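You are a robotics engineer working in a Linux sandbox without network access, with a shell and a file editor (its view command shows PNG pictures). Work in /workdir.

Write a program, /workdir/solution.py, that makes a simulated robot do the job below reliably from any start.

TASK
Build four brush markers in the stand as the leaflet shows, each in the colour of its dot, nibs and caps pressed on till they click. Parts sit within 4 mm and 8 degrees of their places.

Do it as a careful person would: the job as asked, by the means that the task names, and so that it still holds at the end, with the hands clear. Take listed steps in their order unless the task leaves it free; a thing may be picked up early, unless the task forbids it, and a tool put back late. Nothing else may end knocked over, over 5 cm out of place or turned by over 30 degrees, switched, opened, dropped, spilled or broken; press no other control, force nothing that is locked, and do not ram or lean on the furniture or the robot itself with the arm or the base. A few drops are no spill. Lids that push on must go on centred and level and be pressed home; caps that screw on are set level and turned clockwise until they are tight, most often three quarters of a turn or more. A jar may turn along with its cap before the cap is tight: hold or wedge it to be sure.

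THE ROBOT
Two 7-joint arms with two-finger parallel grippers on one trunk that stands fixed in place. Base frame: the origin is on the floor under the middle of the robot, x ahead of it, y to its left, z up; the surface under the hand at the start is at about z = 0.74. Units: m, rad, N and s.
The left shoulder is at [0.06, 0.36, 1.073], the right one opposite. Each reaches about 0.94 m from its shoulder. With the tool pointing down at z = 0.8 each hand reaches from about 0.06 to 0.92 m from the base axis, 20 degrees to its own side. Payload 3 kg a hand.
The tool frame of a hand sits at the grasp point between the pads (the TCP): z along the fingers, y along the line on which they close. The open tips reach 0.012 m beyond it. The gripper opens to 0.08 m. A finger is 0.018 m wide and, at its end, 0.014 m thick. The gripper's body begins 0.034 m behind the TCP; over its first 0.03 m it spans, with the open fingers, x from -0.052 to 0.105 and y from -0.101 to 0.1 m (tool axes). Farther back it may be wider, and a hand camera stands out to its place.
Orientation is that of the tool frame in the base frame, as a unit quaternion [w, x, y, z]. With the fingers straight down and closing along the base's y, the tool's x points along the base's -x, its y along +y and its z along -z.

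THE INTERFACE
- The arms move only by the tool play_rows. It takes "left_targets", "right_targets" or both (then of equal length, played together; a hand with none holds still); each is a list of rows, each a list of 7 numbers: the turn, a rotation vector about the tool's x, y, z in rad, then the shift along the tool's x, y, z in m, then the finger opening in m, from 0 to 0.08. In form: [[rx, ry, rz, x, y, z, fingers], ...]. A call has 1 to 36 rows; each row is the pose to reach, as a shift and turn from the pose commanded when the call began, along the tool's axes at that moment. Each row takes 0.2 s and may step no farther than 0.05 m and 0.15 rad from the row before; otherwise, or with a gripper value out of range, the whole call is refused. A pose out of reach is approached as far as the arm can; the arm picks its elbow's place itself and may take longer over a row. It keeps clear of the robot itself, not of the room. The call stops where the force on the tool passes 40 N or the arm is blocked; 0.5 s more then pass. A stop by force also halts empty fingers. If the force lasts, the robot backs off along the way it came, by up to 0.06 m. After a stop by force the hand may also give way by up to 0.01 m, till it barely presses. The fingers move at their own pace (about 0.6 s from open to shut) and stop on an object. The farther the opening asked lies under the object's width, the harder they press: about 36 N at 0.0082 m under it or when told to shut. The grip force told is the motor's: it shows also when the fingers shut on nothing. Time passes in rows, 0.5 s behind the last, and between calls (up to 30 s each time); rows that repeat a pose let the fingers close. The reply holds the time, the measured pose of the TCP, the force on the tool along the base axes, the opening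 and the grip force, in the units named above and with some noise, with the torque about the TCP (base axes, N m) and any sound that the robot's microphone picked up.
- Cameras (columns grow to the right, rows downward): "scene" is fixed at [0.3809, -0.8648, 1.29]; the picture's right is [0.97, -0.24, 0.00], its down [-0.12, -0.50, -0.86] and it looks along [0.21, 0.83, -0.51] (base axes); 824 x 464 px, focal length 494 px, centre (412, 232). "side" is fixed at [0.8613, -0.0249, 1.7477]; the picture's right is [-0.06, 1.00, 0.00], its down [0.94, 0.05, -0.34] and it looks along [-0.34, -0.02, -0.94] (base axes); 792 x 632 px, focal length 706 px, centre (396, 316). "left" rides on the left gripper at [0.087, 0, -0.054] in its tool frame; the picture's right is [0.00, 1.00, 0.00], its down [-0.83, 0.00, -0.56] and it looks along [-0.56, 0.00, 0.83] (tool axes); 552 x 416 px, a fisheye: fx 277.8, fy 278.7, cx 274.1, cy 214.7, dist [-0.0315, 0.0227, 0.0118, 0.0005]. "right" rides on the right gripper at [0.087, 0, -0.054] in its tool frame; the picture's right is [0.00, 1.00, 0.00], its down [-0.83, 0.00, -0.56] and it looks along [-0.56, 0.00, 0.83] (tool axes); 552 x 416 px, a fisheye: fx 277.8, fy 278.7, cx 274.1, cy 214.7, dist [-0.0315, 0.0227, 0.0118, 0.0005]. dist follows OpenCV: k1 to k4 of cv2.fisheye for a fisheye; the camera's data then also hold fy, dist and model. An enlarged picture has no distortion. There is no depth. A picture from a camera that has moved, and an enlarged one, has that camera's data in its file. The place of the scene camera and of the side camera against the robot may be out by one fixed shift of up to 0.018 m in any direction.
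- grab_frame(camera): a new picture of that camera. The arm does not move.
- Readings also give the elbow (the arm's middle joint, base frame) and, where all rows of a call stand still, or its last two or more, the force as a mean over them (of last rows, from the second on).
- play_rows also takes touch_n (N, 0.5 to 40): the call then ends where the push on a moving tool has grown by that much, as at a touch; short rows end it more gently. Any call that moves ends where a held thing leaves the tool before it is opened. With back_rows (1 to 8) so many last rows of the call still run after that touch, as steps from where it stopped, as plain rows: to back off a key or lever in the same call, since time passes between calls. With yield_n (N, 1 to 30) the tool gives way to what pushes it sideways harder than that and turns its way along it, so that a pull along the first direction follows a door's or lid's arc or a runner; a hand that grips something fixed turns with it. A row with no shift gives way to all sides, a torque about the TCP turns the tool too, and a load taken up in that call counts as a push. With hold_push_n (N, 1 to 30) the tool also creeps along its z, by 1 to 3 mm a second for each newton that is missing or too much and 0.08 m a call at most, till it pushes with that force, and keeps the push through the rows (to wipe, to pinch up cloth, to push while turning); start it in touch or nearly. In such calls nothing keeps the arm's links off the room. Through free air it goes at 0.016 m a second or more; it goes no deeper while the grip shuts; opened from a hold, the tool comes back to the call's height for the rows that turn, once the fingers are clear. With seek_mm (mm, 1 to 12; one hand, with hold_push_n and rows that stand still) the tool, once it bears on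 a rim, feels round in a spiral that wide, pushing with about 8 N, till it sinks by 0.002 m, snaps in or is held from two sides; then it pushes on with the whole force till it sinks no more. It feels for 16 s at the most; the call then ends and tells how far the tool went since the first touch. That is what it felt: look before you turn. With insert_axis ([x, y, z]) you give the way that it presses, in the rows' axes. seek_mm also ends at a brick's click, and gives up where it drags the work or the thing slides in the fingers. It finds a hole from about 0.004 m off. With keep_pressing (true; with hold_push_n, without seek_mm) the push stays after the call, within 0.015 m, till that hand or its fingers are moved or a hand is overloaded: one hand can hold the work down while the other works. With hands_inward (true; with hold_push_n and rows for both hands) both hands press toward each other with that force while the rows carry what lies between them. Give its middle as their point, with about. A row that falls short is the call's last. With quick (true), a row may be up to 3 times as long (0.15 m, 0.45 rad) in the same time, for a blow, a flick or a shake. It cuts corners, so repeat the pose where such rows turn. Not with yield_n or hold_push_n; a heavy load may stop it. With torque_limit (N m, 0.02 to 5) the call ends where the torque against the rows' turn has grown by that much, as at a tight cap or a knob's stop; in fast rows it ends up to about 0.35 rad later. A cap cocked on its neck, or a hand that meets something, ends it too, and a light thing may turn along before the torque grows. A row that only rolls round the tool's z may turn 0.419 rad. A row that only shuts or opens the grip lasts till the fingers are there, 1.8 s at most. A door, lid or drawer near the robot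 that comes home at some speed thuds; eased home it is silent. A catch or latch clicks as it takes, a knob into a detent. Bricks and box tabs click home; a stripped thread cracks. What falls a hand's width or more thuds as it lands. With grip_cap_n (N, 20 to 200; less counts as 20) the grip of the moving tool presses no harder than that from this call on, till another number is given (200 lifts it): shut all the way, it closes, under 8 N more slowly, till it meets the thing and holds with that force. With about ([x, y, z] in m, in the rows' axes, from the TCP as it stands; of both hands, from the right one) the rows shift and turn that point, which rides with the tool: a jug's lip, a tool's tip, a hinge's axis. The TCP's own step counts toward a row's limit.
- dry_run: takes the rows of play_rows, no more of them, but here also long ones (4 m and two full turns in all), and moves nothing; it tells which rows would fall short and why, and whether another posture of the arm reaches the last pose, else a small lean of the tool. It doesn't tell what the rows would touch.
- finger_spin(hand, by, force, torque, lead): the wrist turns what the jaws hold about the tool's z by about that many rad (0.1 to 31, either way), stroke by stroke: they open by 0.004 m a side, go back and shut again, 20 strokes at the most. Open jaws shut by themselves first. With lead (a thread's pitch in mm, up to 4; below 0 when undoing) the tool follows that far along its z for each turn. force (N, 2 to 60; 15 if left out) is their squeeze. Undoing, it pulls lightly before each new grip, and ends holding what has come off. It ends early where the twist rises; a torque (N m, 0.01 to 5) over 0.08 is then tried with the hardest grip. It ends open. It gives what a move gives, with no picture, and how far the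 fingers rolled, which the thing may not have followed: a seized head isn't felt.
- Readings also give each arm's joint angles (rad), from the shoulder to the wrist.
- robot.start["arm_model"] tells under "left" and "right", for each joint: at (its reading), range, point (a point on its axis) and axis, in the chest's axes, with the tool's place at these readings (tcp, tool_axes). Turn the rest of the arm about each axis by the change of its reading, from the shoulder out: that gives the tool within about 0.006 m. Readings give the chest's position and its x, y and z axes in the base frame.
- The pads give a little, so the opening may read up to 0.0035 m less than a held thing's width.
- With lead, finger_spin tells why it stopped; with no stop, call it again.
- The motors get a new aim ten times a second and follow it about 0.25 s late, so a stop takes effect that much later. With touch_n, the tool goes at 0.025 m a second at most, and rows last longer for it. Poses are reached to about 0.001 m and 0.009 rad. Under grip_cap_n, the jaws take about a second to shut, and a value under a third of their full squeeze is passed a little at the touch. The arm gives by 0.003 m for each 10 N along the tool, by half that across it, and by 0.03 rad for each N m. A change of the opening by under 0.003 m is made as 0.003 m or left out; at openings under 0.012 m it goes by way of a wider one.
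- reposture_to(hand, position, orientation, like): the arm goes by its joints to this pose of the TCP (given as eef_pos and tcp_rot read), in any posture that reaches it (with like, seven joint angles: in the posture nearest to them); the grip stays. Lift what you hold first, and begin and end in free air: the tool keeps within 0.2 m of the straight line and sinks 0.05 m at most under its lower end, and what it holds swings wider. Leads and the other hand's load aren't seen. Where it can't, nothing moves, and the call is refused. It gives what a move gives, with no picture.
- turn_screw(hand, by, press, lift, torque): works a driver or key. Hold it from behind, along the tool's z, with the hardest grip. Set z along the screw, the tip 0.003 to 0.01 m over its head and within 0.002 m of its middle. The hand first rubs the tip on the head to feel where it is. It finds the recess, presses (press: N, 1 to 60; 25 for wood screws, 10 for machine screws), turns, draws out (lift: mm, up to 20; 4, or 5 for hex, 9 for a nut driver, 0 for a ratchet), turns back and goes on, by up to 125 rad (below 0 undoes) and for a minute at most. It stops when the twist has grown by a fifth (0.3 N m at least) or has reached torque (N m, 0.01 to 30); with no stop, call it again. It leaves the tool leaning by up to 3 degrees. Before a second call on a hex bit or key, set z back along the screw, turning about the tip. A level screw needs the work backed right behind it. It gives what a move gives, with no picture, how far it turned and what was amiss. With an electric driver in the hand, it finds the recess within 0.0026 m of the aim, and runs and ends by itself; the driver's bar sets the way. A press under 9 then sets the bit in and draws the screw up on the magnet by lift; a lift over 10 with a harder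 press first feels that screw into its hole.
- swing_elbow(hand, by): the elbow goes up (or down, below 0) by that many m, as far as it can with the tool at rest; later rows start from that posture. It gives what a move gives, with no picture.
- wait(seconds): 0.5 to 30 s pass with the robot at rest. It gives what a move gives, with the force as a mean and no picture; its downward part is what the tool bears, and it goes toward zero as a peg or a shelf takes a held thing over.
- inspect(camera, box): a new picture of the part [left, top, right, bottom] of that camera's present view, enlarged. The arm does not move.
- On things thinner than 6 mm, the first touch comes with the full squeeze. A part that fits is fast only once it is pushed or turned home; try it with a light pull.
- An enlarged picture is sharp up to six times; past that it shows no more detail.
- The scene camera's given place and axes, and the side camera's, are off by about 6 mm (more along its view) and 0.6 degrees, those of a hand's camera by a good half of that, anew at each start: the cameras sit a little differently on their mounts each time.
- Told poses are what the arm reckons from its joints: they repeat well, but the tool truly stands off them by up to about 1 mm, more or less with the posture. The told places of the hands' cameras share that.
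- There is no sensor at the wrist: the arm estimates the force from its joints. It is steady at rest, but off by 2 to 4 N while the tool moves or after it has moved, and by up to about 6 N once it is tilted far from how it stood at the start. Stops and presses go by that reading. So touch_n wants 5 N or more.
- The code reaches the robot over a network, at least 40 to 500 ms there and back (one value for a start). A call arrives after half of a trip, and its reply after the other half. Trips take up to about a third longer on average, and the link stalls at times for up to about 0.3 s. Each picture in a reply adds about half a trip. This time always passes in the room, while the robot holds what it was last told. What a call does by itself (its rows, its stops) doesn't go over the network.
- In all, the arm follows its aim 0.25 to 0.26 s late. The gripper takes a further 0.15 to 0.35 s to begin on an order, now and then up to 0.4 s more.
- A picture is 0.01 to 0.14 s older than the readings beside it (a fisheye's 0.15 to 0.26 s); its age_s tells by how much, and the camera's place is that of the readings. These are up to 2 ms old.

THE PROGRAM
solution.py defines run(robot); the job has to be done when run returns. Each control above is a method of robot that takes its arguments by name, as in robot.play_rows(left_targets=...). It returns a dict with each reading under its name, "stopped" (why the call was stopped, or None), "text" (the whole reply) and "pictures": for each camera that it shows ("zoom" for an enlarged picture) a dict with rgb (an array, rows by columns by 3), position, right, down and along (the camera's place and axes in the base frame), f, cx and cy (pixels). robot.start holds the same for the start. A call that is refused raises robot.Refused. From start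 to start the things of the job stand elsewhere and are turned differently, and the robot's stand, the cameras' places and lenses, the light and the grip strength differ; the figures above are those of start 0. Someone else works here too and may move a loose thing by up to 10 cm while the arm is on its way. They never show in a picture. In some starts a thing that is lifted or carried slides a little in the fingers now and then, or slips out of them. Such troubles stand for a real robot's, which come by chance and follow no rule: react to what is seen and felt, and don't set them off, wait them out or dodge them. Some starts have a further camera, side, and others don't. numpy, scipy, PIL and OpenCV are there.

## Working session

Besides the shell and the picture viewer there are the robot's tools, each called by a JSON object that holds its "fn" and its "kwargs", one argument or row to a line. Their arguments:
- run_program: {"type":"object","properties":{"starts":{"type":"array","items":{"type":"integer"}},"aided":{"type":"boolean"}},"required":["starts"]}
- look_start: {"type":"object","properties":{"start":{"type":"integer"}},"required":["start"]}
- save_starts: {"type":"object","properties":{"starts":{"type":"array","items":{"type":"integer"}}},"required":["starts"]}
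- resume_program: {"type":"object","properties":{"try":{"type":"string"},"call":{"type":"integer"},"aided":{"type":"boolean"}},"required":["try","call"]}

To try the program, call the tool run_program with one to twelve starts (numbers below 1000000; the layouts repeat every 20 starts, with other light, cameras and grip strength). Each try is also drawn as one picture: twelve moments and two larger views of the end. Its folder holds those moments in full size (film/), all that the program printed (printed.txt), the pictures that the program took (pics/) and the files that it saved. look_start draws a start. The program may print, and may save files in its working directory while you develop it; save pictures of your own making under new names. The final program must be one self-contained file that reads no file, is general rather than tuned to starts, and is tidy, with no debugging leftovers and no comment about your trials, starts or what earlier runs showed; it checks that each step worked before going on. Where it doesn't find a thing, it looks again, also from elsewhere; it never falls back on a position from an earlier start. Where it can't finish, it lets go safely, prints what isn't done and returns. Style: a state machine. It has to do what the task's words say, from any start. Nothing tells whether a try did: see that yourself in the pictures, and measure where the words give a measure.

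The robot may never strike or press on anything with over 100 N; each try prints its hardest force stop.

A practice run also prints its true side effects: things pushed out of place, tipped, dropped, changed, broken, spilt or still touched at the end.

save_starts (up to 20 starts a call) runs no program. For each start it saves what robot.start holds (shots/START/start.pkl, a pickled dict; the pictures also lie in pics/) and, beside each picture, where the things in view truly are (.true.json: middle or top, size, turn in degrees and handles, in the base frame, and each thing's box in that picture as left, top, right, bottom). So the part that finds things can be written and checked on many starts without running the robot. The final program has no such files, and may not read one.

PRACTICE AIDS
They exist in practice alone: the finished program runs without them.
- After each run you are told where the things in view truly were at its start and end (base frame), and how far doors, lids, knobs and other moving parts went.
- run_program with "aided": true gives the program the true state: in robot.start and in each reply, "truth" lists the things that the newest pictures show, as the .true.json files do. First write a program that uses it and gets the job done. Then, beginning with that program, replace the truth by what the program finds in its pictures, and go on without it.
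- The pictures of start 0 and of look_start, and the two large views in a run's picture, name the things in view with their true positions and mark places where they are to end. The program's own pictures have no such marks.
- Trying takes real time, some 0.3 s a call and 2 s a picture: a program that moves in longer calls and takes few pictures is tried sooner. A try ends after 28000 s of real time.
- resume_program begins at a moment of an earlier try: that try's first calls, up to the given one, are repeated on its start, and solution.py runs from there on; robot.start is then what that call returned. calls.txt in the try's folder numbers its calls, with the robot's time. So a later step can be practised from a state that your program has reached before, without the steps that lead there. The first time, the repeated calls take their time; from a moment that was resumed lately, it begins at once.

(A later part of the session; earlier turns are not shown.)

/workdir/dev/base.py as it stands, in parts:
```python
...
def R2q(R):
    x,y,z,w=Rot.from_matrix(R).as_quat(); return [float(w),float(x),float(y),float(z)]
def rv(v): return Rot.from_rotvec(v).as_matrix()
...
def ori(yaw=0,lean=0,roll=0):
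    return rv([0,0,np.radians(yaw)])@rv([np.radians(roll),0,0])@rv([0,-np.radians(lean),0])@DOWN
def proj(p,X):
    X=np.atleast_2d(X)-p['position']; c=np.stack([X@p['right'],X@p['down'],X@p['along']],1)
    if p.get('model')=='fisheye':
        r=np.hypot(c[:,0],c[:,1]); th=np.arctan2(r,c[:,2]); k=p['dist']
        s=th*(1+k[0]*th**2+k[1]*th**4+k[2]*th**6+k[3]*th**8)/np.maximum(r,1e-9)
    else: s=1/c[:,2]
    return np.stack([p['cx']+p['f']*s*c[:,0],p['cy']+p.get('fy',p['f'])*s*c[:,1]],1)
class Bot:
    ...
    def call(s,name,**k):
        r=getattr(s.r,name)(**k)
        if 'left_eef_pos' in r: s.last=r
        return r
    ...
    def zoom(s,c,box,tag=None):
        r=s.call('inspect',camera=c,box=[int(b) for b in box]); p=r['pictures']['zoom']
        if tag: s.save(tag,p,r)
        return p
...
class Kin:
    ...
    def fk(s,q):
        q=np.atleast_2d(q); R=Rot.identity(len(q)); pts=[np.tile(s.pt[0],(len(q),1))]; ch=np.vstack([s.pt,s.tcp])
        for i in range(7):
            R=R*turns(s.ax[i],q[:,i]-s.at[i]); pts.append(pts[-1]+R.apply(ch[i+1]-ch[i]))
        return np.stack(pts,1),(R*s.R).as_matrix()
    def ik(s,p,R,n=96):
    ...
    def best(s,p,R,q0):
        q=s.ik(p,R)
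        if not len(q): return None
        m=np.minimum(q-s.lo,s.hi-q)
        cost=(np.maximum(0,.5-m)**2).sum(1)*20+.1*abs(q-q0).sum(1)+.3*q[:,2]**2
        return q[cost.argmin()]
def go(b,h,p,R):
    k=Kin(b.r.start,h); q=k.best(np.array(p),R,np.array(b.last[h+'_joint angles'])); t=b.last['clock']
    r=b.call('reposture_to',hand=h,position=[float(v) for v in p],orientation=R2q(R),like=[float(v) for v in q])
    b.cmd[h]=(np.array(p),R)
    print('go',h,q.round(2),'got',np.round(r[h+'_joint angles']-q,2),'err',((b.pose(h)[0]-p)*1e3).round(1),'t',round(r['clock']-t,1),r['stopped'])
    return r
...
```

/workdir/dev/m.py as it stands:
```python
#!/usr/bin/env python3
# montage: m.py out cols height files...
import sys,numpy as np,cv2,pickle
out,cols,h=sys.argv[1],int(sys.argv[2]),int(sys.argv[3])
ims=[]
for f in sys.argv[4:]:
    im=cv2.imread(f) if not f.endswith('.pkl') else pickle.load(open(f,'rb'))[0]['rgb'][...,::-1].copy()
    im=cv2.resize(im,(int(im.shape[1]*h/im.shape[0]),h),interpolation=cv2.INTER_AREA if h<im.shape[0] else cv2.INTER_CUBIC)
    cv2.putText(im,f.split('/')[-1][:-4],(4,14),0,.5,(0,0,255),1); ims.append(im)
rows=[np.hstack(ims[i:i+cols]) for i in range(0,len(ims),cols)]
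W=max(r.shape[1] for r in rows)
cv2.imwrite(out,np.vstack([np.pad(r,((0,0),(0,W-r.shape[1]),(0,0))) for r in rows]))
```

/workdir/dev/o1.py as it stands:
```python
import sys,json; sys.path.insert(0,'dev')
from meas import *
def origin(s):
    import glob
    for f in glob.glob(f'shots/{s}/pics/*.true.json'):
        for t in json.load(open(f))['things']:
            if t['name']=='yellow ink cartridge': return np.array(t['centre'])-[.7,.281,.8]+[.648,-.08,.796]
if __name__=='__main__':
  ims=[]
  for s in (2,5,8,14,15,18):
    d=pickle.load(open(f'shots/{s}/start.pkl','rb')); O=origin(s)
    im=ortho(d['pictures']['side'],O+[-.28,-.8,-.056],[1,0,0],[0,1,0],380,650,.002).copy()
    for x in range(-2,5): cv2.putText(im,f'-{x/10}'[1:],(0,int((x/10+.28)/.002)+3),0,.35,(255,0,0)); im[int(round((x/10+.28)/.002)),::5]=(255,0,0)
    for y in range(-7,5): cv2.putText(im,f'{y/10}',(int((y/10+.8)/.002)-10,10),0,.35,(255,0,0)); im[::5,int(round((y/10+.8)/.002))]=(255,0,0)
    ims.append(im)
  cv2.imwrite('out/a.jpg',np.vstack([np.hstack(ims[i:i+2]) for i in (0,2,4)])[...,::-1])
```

```bash
cd /workdir; python3 - <<'E'
import sys; sys.path.insert(0,'dev')
from base import *
import json,glob
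for s in (14,34,54,0,20,9,29):
    T={}
    for f in glob.glob(f'shots/{s}/pics/*.true.json'):
        for t in json.load(open(f))['things']: T[t['name']]=t
    print(s,[(T[n]['centre'],T[n]['yaw'],T[n]['tilt']) for n in ('yellow ink cartridge','pink marker cap','teal marker cap') if n in T])
d=pickle.load(open('shots/14/start.pkl','rb')); k=Kin(d,'right')
c=np.array([.909,-.128,.756]); u=np.array([np.cos(np.radians(51)),np.sin(np.radians(51)),0])
for sg in (1,-1):
  for roll in range(-50,51,10):
    row=[]
    for lean in range(-60,61,10):
        R=rv(u*np.radians(roll))@ori(51+(180 if sg<0 else 0),lean); row.append(len(k.ik(c-R[:,2]*.003-u*.015,R,200)))
    if any(row): print(sg,roll,row)
E
cat > dev/o2.py <<'E'
import sys; sys.path.insert(0,'dev')
from o1 import *
ims=[]
for s,cam,X in ((9,'scene',[.725,-.323,.761]),(9,'right',[.725,-.323,.761]),(10,'side',[.474,-.285,.761]),(0,'scene',[.55,-.397,.76]),(34,'side',[.909,-.128,.751]),(34,'scene',[.909,-.128,.751]),(1,'side',[.636,-.236,.76]),(9,'side',[.662,-.171,.76])):
    p=pickle.load(open(f'shots/{s}/start.pkl','rb'))['pictures'][cam]; u,v=proj(p,np.array(X))[0]
    ims.append(cv2.resize(cv2.getRectSubPix(p['rgb'],(100,100),(u,v)),(300,300),interpolation=cv2.INTER_CUBIC))
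cv2.imwrite('out/a.jpg',np.vstack([np.hstack(ims[i:i+4]) for i in (0,4)])[...,::-1])
E
python3 dev/o2.py
```

```text
14 [([0.75, 0.431, 0.8], 90.0, 0), ([0.909, -0.128, 0.751], 141.0, 90), ([0.525, 0.023, 0.763], -79.0, 90)]
34 [([0.75, 0.431, 0.8], 90.0, 0), ([0.909, -0.127, 0.751], 142.0, 90), ([0.525, 0.024, 0.763], -79.0, 90)]
54 [([0.75, 0.431, 0.8], 90.0, 0), ([0.909, -0.127, 0.751], 142.0, 90), ([0.525, 0.024, 0.763], -79.0, 90)]
0 [([0.7, 0.281, 0.8], 90.0, 0), ([0.516, -0.291, 0.763], -47.0, 90), ([0.767, -0.401, 0.762], 34.0, 89)]
20 [([0.7, 0.281, 0.8], 90.0, 0), ([0.515, -0.291, 0.763], -47.0, 90), ([0.767, -0.401, 0.762], 34.0, 89)]
9 [([0.65, 0.281, 0.8], 90.0, 0), ([0.495, -0.406, 0.763], -26.0, 90), ([0.725, -0.323, 0.761], 30.0, 119)]
29 [([0.65, 0.281, 0.8], 90.0, 0), ([0.495, -0.407, 0.763], -26.0, 90), ([0.725, -0.324, 0.761], 30.0, 119)]
1 -50 [0, 0, 0, 0, 0, 0, 0, 41, 77, 130, 172, 106, 29]
1 -40 [0, 0, 0, 0, 0, 0, 0, 38, 66, 98, 85, 124, 48]
1 -30 [0, 0, 0, 0, 0, 0, 0, 0, 48, 53, 67, 90, 74]
1 -20 [0, 0, 0, 0, 0, 0, 0, 0, 29, 39, 53, 67, 62]
1 -10 [0, 0, 0, 0, 0, 0, 0, 0, 0, 27, 40, 50, 50]
1 0 [0, 0, 0, 0, 0, 0, 0, 0, 0, 0, 25, 33, 41]
1 10 [0, 0, 0, 0, 0, 0, 0, 0, 0, 0, 0, 21, 29]
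1 20 [0, 0, 0, 0, 0, 0, 0, 0, 0, 0, 0, 0, 15]
-1 -50 [42, 86, 135, 88, 68, 43, 0, 0, 0, 0, 0, 0, 0]
-1 -40 [49, 103, 66, 57, 40, 32, 0, 0, 0, 0, 0, 0, 0]
-1 -30 [73, 70, 45, 31, 15, 0, 0, 0, 0, 0, 0, 0, 0]
-1 -20 [63, 52, 33, 20, 6, 0, 0, 0, 0, 0, 0, 0, 0]
-1 -10 [50, 38, 22, 7, 0, 0, 0, 0, 0, 0, 0, 0, 0]
-1 0 [39, 27, 13, 0, 0, 0, 0, 0, 0, 0, 0, 0, 0]
-1 10 [28, 18, 0, 0, 0, 0, 0, 0, 0, 0, 0, 0, 0]
-1 20 [15, 0, 0, 0, 0, 0, 0, 0, 0, 0, 0, 0, 0]
```

View /workdir/out/a.jpg

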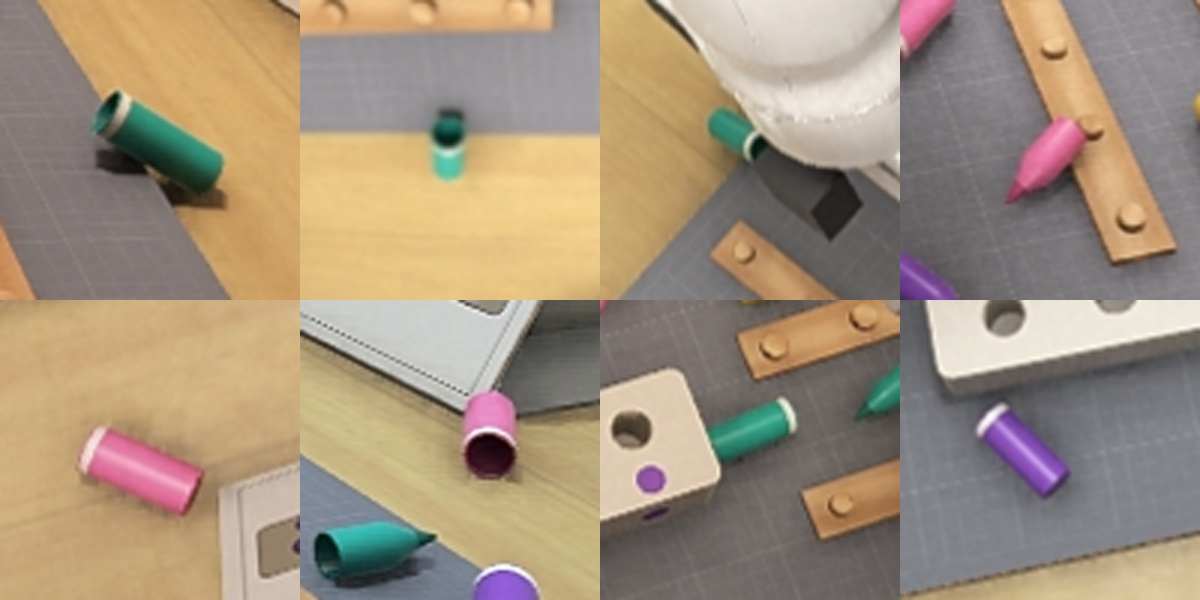

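```bash
cd /workdir
cat > dev/e4.py <<'E'
CAM=np.array([0.087,0,-0.054]); AL=np.array([-.5627,0,.8267]); Z=np.array([0,0,1.])
def snap(b,h,X,rad,tag):
    c=b.cam(h); Rc=np.stack([c['right'],c['down'],c['along']],1); l=Rc.T@(X-c['position']); w=rad/l[2]
    pts=np.array([l/l[2]+[a*w,e*w,0] for a,e in((-1,0),(0,-1),(1,0),(0,1))])@Rc.T+c['position']; uv=proj(c,pts)
    box=np.clip([uv[0,0],uv[1,1],uv[2,0],uv[3,1]],0,[552,416,552,416])
    b.zoom(h,box,tag)
def look(b,h,X,dist,opts,rad,tag):
    k=Kin(b.r.start,h); X=np.array(X)
    for yaw,lean,off in opts:
        R=ori(yaw,lean); p=X-R@CAM-ori(yaw,lean-off)@AL*dist
        q=k.ik(p,R)
        if not len(q): continue
        m=np.minimum(q-k.lo,k.hi-q); q0=np.array(b.last[h+'_joint angles'])
        cost=(np.maximum(0,.25-m)**2).sum(1)*40+.1*abs(q-q0).sum(1)+.5*q[:,2]**2; q=q[cost.argmin()]
        if q[3]<.7: continue
        try:
            t=b.last['clock']; r=b.call('reposture_to',hand=h,position=[float(v) for v in p],orientation=R2q(R),like=[float(v) for v in q])
        except b.r.Refused as e:
            P,_=k.fk(np.linspace(q0,q,20)); P=P[:,-1]; print('REFUSED',tag,q0,q.round(2),'sink',P[[0,-1],2].min()-P[:,2].min()); continue
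        print(tag,yaw,lean,'dq',abs(q-q0).max().round(2),'t',round(r['clock']-t,1),'off',abs(r[h+'_joint angles']-q).max().round(2),r['stopped'])
        b.cmd[h]=(p,R); snap(b,h,X,rad,tag); return
    print('no view',tag)
def run(robot):
    b=Bot(robot); T={t['name']:t for t in robot.start['truth']}
    pickle.dump({k:v for k,v in robot.start.items()},open('start.pkl','wb'))
    O=np.array(T['yellow ink cartridge']['centre'])-[.7,.281,.8]+[.648,-.08,.796]
    go(b,'right',[.35,-.5,1.1],ori(-20,0))
    down=[(0,-25,9),(0,-10,20),(0,0,20),(0,10,15),(0,20,10)]
    for h,sg in(('left',1),('right',-1)):
        for i,(yaw,lean) in enumerate([(-25*sg+60,-5),(0,-20),(-25*sg-60,-5),(0,30)]):
            look(b,h,O,.22,[(yaw,lean,10),(yaw,lean+15,15),(yaw,lean+30,15)],.14,f'cal_{h}{i}')
        if h=='left':
            look(b,h,O+[-.04,.22,-.04],.42,down,.27,'survey_left0')
            look(b,h,O+[-.092,.27,-.026],.22,down,.12,'rack')
            look(b,h,O+[.052,.273,.02],.2,[(0,25,0)],.11,'holder')
            go(b,'left',[.35,.5,1.1],ori(20,0))
    look(b,h,O+[-.02,-.1,-.04],.42,down,.27,'survey_right0')
    look(b,h,O+[-.02,-.35,-.04],.42,down,.27,'survey_right1')
    for n in sorted((n for n in T if 'cap' in n or 'nib' in n),key=lambda n:T[n]['centre'][1]):
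        look(b,h,T[n]['centre'],.22,down,.07,'part_'+n.split()[-1]+'_'+n.split()[0])
    print(' '*3000)
E
cat dev/base.py dev/e4.py > solution.py; sed -i 's/cost=(np.maximum(0,.5-m)\*\*2).sum(1)\*20/cost=(np.maximum(0,.25-m)**2).sum(1)*40/' solution.py
```

```text
(no output)
```

{"fn": "run_program", "kwargs": {
  "starts": [5,6,14,9],
  "aided": true
}}

```text
start 5: the program ran to its end; ended at 53 s after 44 calls; force stops 0; side effects: none; picture: runs/007_start5/film.png
truly, at the start (base frame, m): pink marker barrel middle [0.556, 0.418, 0.77], turned 90.0 degrees; pink ink cartridge middle [0.7, 0.349, 0.8], turned 90.0 degrees; yellow marker barrel middle [0.556, 0.308, 0.77], turned 90.0 degrees; yellow ink cartridge middle [0.7, 0.481, 0.8], turned 90.0 degrees; teal marker barrel middle [0.556, 0.473, 0.77], turned 90.0 degrees; teal ink cartridge middle [0.7, 0.305, 0.8], turned 90.0 degrees; purple marker barrel middle [0.556, 0.363, 0.77], turned 90.0 degrees; purple ink cartridge middle [0.7, 0.437, 0.8], turned 90.0 degrees; pink brush nib middle [0.725, -0.05, 0.76], turned -68.0 degrees; pink marker cap middle [0.704, 0.021, 0.763], turned -70.0 degrees; yellow brush nib middle [0.72, -0.175, 0.76], turned -52.0 degrees; yellow marker cap middle [0.57, 0.043, 0.763], turned 41.0 degrees; teal brush nib middle [0.512, -0.225, 0.761], turned 54.0 degrees; teal marker cap middle [0.565, 0.15, 0.763], turned -77.0 degrees; purple brush nib middle [0.619, -0.12, 0.761], turned 56.0 degrees; purple marker cap middle [0.455, -0.075, 0.763], turned 140.0 degrees
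truly, at the end (base frame, m): pink marker barrel middle [0.556, 0.418, 0.77], turned 90.0 degrees; pink ink cartridge middle [0.7, 0.349, 0.8], turned 90.0 degrees; yellow marker barrel middle [0.556, 0.308, 0.77], turned 90.0 degrees; yellow ink cartridge middle [0.7, 0.481, 0.8], turned 90.0 degrees; teal marker barrel middle [0.556, 0.473, 0.77], turned 90.0 degrees; teal ink cartridge middle [0.7, 0.305, 0.8], turned 90.0 degrees; purple marker barrel middle [0.556, 0.363, 0.77], turned 90.0 degrees; purple ink cartridge middle [0.7, 0.437, 0.8], turned 90.0 degrees; pink brush nib middle [0.725, -0.05, 0.76], turned -68.0 degrees; pink marker cap middle [0.704, 0.021, 0.763], turned -70.0 degrees; yellow brush nib middle [0.72, -0.175, 0.76], turned -52.0 degrees; yellow marker cap middle [0.57, 0.043, 0.763], turned 41.0 degrees; teal brush nib middle [0.512, -0.225, 0.761], turned 54.0 degrees; teal marker cap middle [0.565, 0.15, 0.763], turned -77.0 degrees; purple brush nib middle [0.619, -0.12, 0.761], turned 56.0 degrees; purple marker cap middle [0.455, -0.075, 0.763], turned 140.0 degrees

start 6: the program ran to its end; ended at 49 s after 44 calls; force stops 0; side effects: none; picture: runs/007_start6/film.png
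truly, at the start (base frame, m): pink marker barrel middle [0.506, 0.418, 0.77], turned 90.0 degrees; pink ink cartridge middle [0.65, 0.349, 0.8], turned 90.0 degrees; yellow marker barrel middle [0.506, 0.308, 0.77], turned 90.0 degrees; yellow ink cartridge middle [0.65, 0.481, 0.8], turned 90.0 degrees; teal marker barrel middle [0.506, 0.473, 0.77], turned 90.0 degrees; teal ink cartridge middle [0.65, 0.305, 0.8], turned 90.0 degrees; purple marker barrel middle [0.506, 0.363, 0.77], turned 90.0 degrees; purple ink cartridge middle [0.65, 0.437, 0.8], turned 90.0 degrees; pink brush nib middle [0.511, 0.178, 0.76], turned 145.0 degrees; pink marker cap middle [0.723, -0.149, 0.762], turned 88.0 degrees; yellow brush nib middle [0.458, 0.055, 0.76], turned -115.0 degrees; yellow marker cap middle [0.523, 0.084, 0.763], turned 38.0 degrees; teal brush nib middle [0.735, -0.186, 0.752], turned 56.0 degrees; teal marker cap middle [0.478, -0.189, 0.763], turned 32.0 degrees; purple brush nib middle [0.497, -0.126, 0.761], turned 83.0 degrees; purple marker cap middle [0.484, -0.039, 0.763], turned -150.0 degrees
truly, at the end (base frame, m): pink marker barrel middle [0.506, 0.418, 0.77], turned 90.0 degrees; pink ink cartridge middle [0.65, 0.349, 0.8], turned 90.0 degrees; yellow marker barrel middle [0.506, 0.308, 0.77], turned 90.0 degrees; yellow ink cartridge middle [0.65, 0.481, 0.8], turned 90.0 degrees; teal marker barrel middle [0.506, 0.473, 0.77], turned 90.0 degrees; teal ink cartridge middle [0.65, 0.305, 0.8], turned 90.0 degrees; purple marker barrel middle [0.506, 0.363, 0.77], turned 90.0 degrees; purple ink cartridge middle [0.65, 0.437, 0.8], turned 90.0 degrees; pink brush nib middle [0.511, 0.178, 0.76], turned 145.0 degrees; pink marker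 cap middle [0.723, -0.149, 0.762], turned 88.0 degrees; yellow brush nib middle [0.458, 0.055, 0.76], turned -115.0 degrees; yellow marker cap middle [0.523, 0.084, 0.763], turned 38.0 degrees; teal brush nib middle [0.735, -0.186, 0.752], turned 56.0 degrees; teal marker cap middle [0.478, -0.189, 0.763], turned 32.0 degrees; purple brush nib middle [0.497, -0.126, 0.761], turned 83.0 degrees; purple marker cap middle [0.484, -0.039, 0.763], turned -150.0 degrees

start 14: the program ran to its end; ended at 66 s after 44 calls; force stops 0; side effects: none; picture: runs/007_start14/film.png
truly, at the start (base frame, m): pink marker barrel middle [0.606, 0.368, 0.77], turned 90.0 degrees; pink ink cartridge middle [0.75, 0.299, 0.8], turned 90.0 degrees; yellow marker barrel middle [0.606, 0.258, 0.77], turned 90.0 degrees; yellow ink cartridge middle [0.75, 0.431, 0.8], turned 90.0 degrees; teal marker barrel middle [0.606, 0.423, 0.77], turned 90.0 degrees; teal ink cartridge middle [0.75, 0.255, 0.8], turned 90.0 degrees; purple marker barrel middle [0.606, 0.313, 0.77], turned 90.0 degrees; purple ink cartridge middle [0.75, 0.387, 0.8], turned 90.0 degrees; pink brush nib middle [0.523, -0.063, 0.761], turned 176.0 degrees; pink marker cap middle [0.909, -0.128, 0.751], turned 141.0 degrees; yellow brush nib middle [0.675, -0.17, 0.76], turned -149.0 degrees; yellow marker cap middle [0.845, 0.025, 0.751], turned 6.0 degrees; teal brush nib middle [0.786, -0.223, 0.761], turned 89.0 degrees; teal marker cap middle [0.525, 0.023, 0.763], turned -79.0 degrees; purple brush nib middle [0.584, -0.287, 0.761], turned -15.0 degrees; purple marker cap middle [0.784, -0.291, 0.763], turned -40.0 degrees
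truly, at the end (base frame, m): pink marker barrel middle [0.606, 0.368, 0.77], turned 90.0 degrees; pink ink cartridge middle [0.75, 0.299, 0.8], turned 90.0 degrees; yellow marker barrel middle [0.606, 0.258, 0.77], turned 90.0 degrees; yellow ink cartridge middle [0.75, 0.431, 0.8], turned 90.0 degrees; teal marker barrel middle [0.606, 0.423, 0.77], turned 90.0 degrees; teal ink cartridge middle [0.75, 0.255, 0.8], turned 90.0 degrees; purple marker barrel middle [0.606, 0.313, 0.77], turned 90.0 degrees; purple ink cartridge middle [0.75, 0.387, 0.8], turned 90.0 degrees; pink brush nib middle [0.523, -0.063, 0.761], turned 176.0 degrees; pink marker cap middle [0.909, -0.128, 0.751], turned 141.0 degrees; yellow brush nib middle [0.675, -0.17, 0.76], turned -149.0 degrees; yellow marker cap middle [0.845, 0.025, 0.751], turned 6.0 degrees; teal brush nib middle [0.786, -0.223, 0.761], turned 89.0 degrees; teal marker cap middle [0.525, 0.023, 0.763], turned -79.0 degrees; purple brush nib middle [0.584, -0.287, 0.761], turned -15.0 degrees; purple marker cap middle [0.784, -0.291, 0.763], turned -40.0 degrees

start 9: the program ran to its end; ended at 55 s after 44 calls; force stops 0; side effects: none; picture: runs/007_start9/film.png
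truly, at the start (base frame, m): pink marker barrel middle [0.506, 0.219, 0.77], turned 90.0 degrees; pink ink cartridge middle [0.65, 0.149, 0.8], turned 90.0 degrees; yellow marker barrel middle [0.506, 0.109, 0.77], turned 90.0 degrees; yellow ink cartridge middle [0.65, 0.281, 0.8], turned 90.0 degrees; teal marker barrel middle [0.506, 0.274, 0.77], turned 90.0 degrees; teal ink cartridge middle [0.65, 0.105, 0.8], turned 90.0 degrees; purple marker barrel middle [0.506, 0.164, 0.77], turned 90.0 degrees; purple ink cartridge middle [0.65, 0.237, 0.8], turned 90.0 degrees; pink brush nib middle [0.489, -0.468, 0.76], turned -64.0 degrees; pink marker cap middle [0.495, -0.406, 0.763], turned -26.0 degrees; yellow brush nib middle [0.447, -0.317, 0.761], turned 139.0 degrees; yellow marker cap middle [0.527, -0.162, 0.763], turned -47.0 degrees; teal brush nib middle [0.453, 0.034, 0.761], turned 3.0 degrees; teal marker cap middle [0.725, -0.323, 0.761], turned 30.0 degrees; purple brush nib middle [0.567, -0.433, 0.76], turned -35.0 degrees; purple marker cap middle [0.662, -0.171, 0.763], turned 124.0 degrees
truly, at the end (base frame, m): pink marker barrel middle [0.506, 0.219, 0.77], turned 90.0 degrees; pink ink cartridge middle [0.65, 0.149, 0.8], turned 90.0 degrees; yellow marker barrel middle [0.506, 0.109, 0.77], turned 90.0 degrees; yellow ink cartridge middle [0.65, 0.281, 0.8], turned 90.0 degrees; teal marker barrel middle [0.506, 0.274, 0.77], turned 90.0 degrees; teal ink cartridge middle [0.65, 0.105, 0.8], turned 90.0 degrees; purple marker barrel middle [0.506, 0.164, 0.77], turned 90.0 degrees; purple ink cartridge middle [0.65, 0.237, 0.8], turned 90.0 degrees; pink brush nib middle [0.489, -0.468, 0.76], turned -64.0 degrees; pink marker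 cap middle [0.495, -0.406, 0.763], turned -26.0 degrees; yellow brush nib middle [0.447, -0.317, 0.761], turned 139.0 degrees; yellow marker cap middle [0.527, -0.162, 0.763], turned -47.0 degrees; teal brush nib middle [0.453, 0.034, 0.761], turned 3.0 degrees; teal marker cap middle [0.725, -0.323, 0.761], turned 30.0 degrees; purple brush nib middle [0.567, -0.433, 0.76], turned -35.0 degrees; purple marker cap middle [0.662, -0.171, 0.763], turned 124.0 degrees
```

```bash
cd /workdir; ls runs; cat runs/*_start14/printed.txt | cut -c1-150 | grep -v '^  '; grep -h 'REFUSED\|no view' runs/00[6-9]*/printed.txt
```

```text
002_start0
003_start0
004_start0
005_start0
007_start14
007_start5
007_start6
007_start9
go right [-0.44 -0.75 -0.01  2.67 -0.01  1.22 -0.09] got [ 0.01 -0.   -0.01  0.   -0.01 -0.    0.01] err [-0.6 -0.2  0. ] t 2.2 None
cal_left0 35 -5 dq 0.84 t 2.4 off 0.01 None
cal_left1 0 -5 dq 0.59 t 2.3 off 0.01 None
cal_left2 -85 -5 dq 1.39 t 3.3 off 0.03 None
cal_left3 0 30 dq 2.28 t 4.5 off 0.02 None
survey_left0 0 -25 dq 1.69 t 3.8 off 0.04 None
rack 0 -25 dq 0.71 t 2.6 off 0.01 None
holder 0 25 dq 1.29 t 3.2 off 0.01 None
go left [-0.33 -0.75 -0.1   2.67 -0.07  1.23 -0.03] got [ 0.01 -0.   -0.01  0.   -0.01 -0.    0.  ] err [-0.1  0.3 -0.3] t 3.3 None
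cal_right0 85 -5 dq 1.78 t 3.9 off 0.02 None
cal_right1 0 10 dq 1.5 t 3.4 off 0.03 None
cal_right2 -35 -5 dq 0.49 t 2.2 off 0.01 None
cal_right3 0 30 dq 0.92 t 2.9 off 0.01 None
survey_right0 0 0 dq 0.88 t 2.6 off 0.01 None
survey_right1 0 -10 dq 0.42 t 2.8 off 0.05 None
part_cap_purple 0 0 dq 0.45 t 2.9 off 0.01 None
part_nib_purple 0 -25 dq 0.49 t 2.4 off 0.02 None
part_nib_teal 0 0 dq 0.6 t 2.5 off 0.01 None
part_nib_yellow 0 -25 dq 0.48 t 2.9 off 0.01 None
part_cap_pink 0 20 dq 0.95 t 2.8 off 0.03 None
part_nib_pink 0 -25 dq 0.6 t 2.3 off 0.01 None
part_cap_teal 0 -25 dq 0.24 t 2.0 off 0.01 None
part_cap_yellow 0 20 dq 0.62 t 2.4 off 0.01 None
```

```bash
cd /workdir; F=""; for s in 5 6 14 9; do R=runs/007_start$s; F="$F $R/survey_right0.pkl $R/survey_right1.pkl $R/survey_left0.pkl $R/part_cap_yellow.pkl $R/part_nib_yellow.pkl"; done; dev/m.py out/a.jpg 5 360 $F
```

```text
(no output)
```

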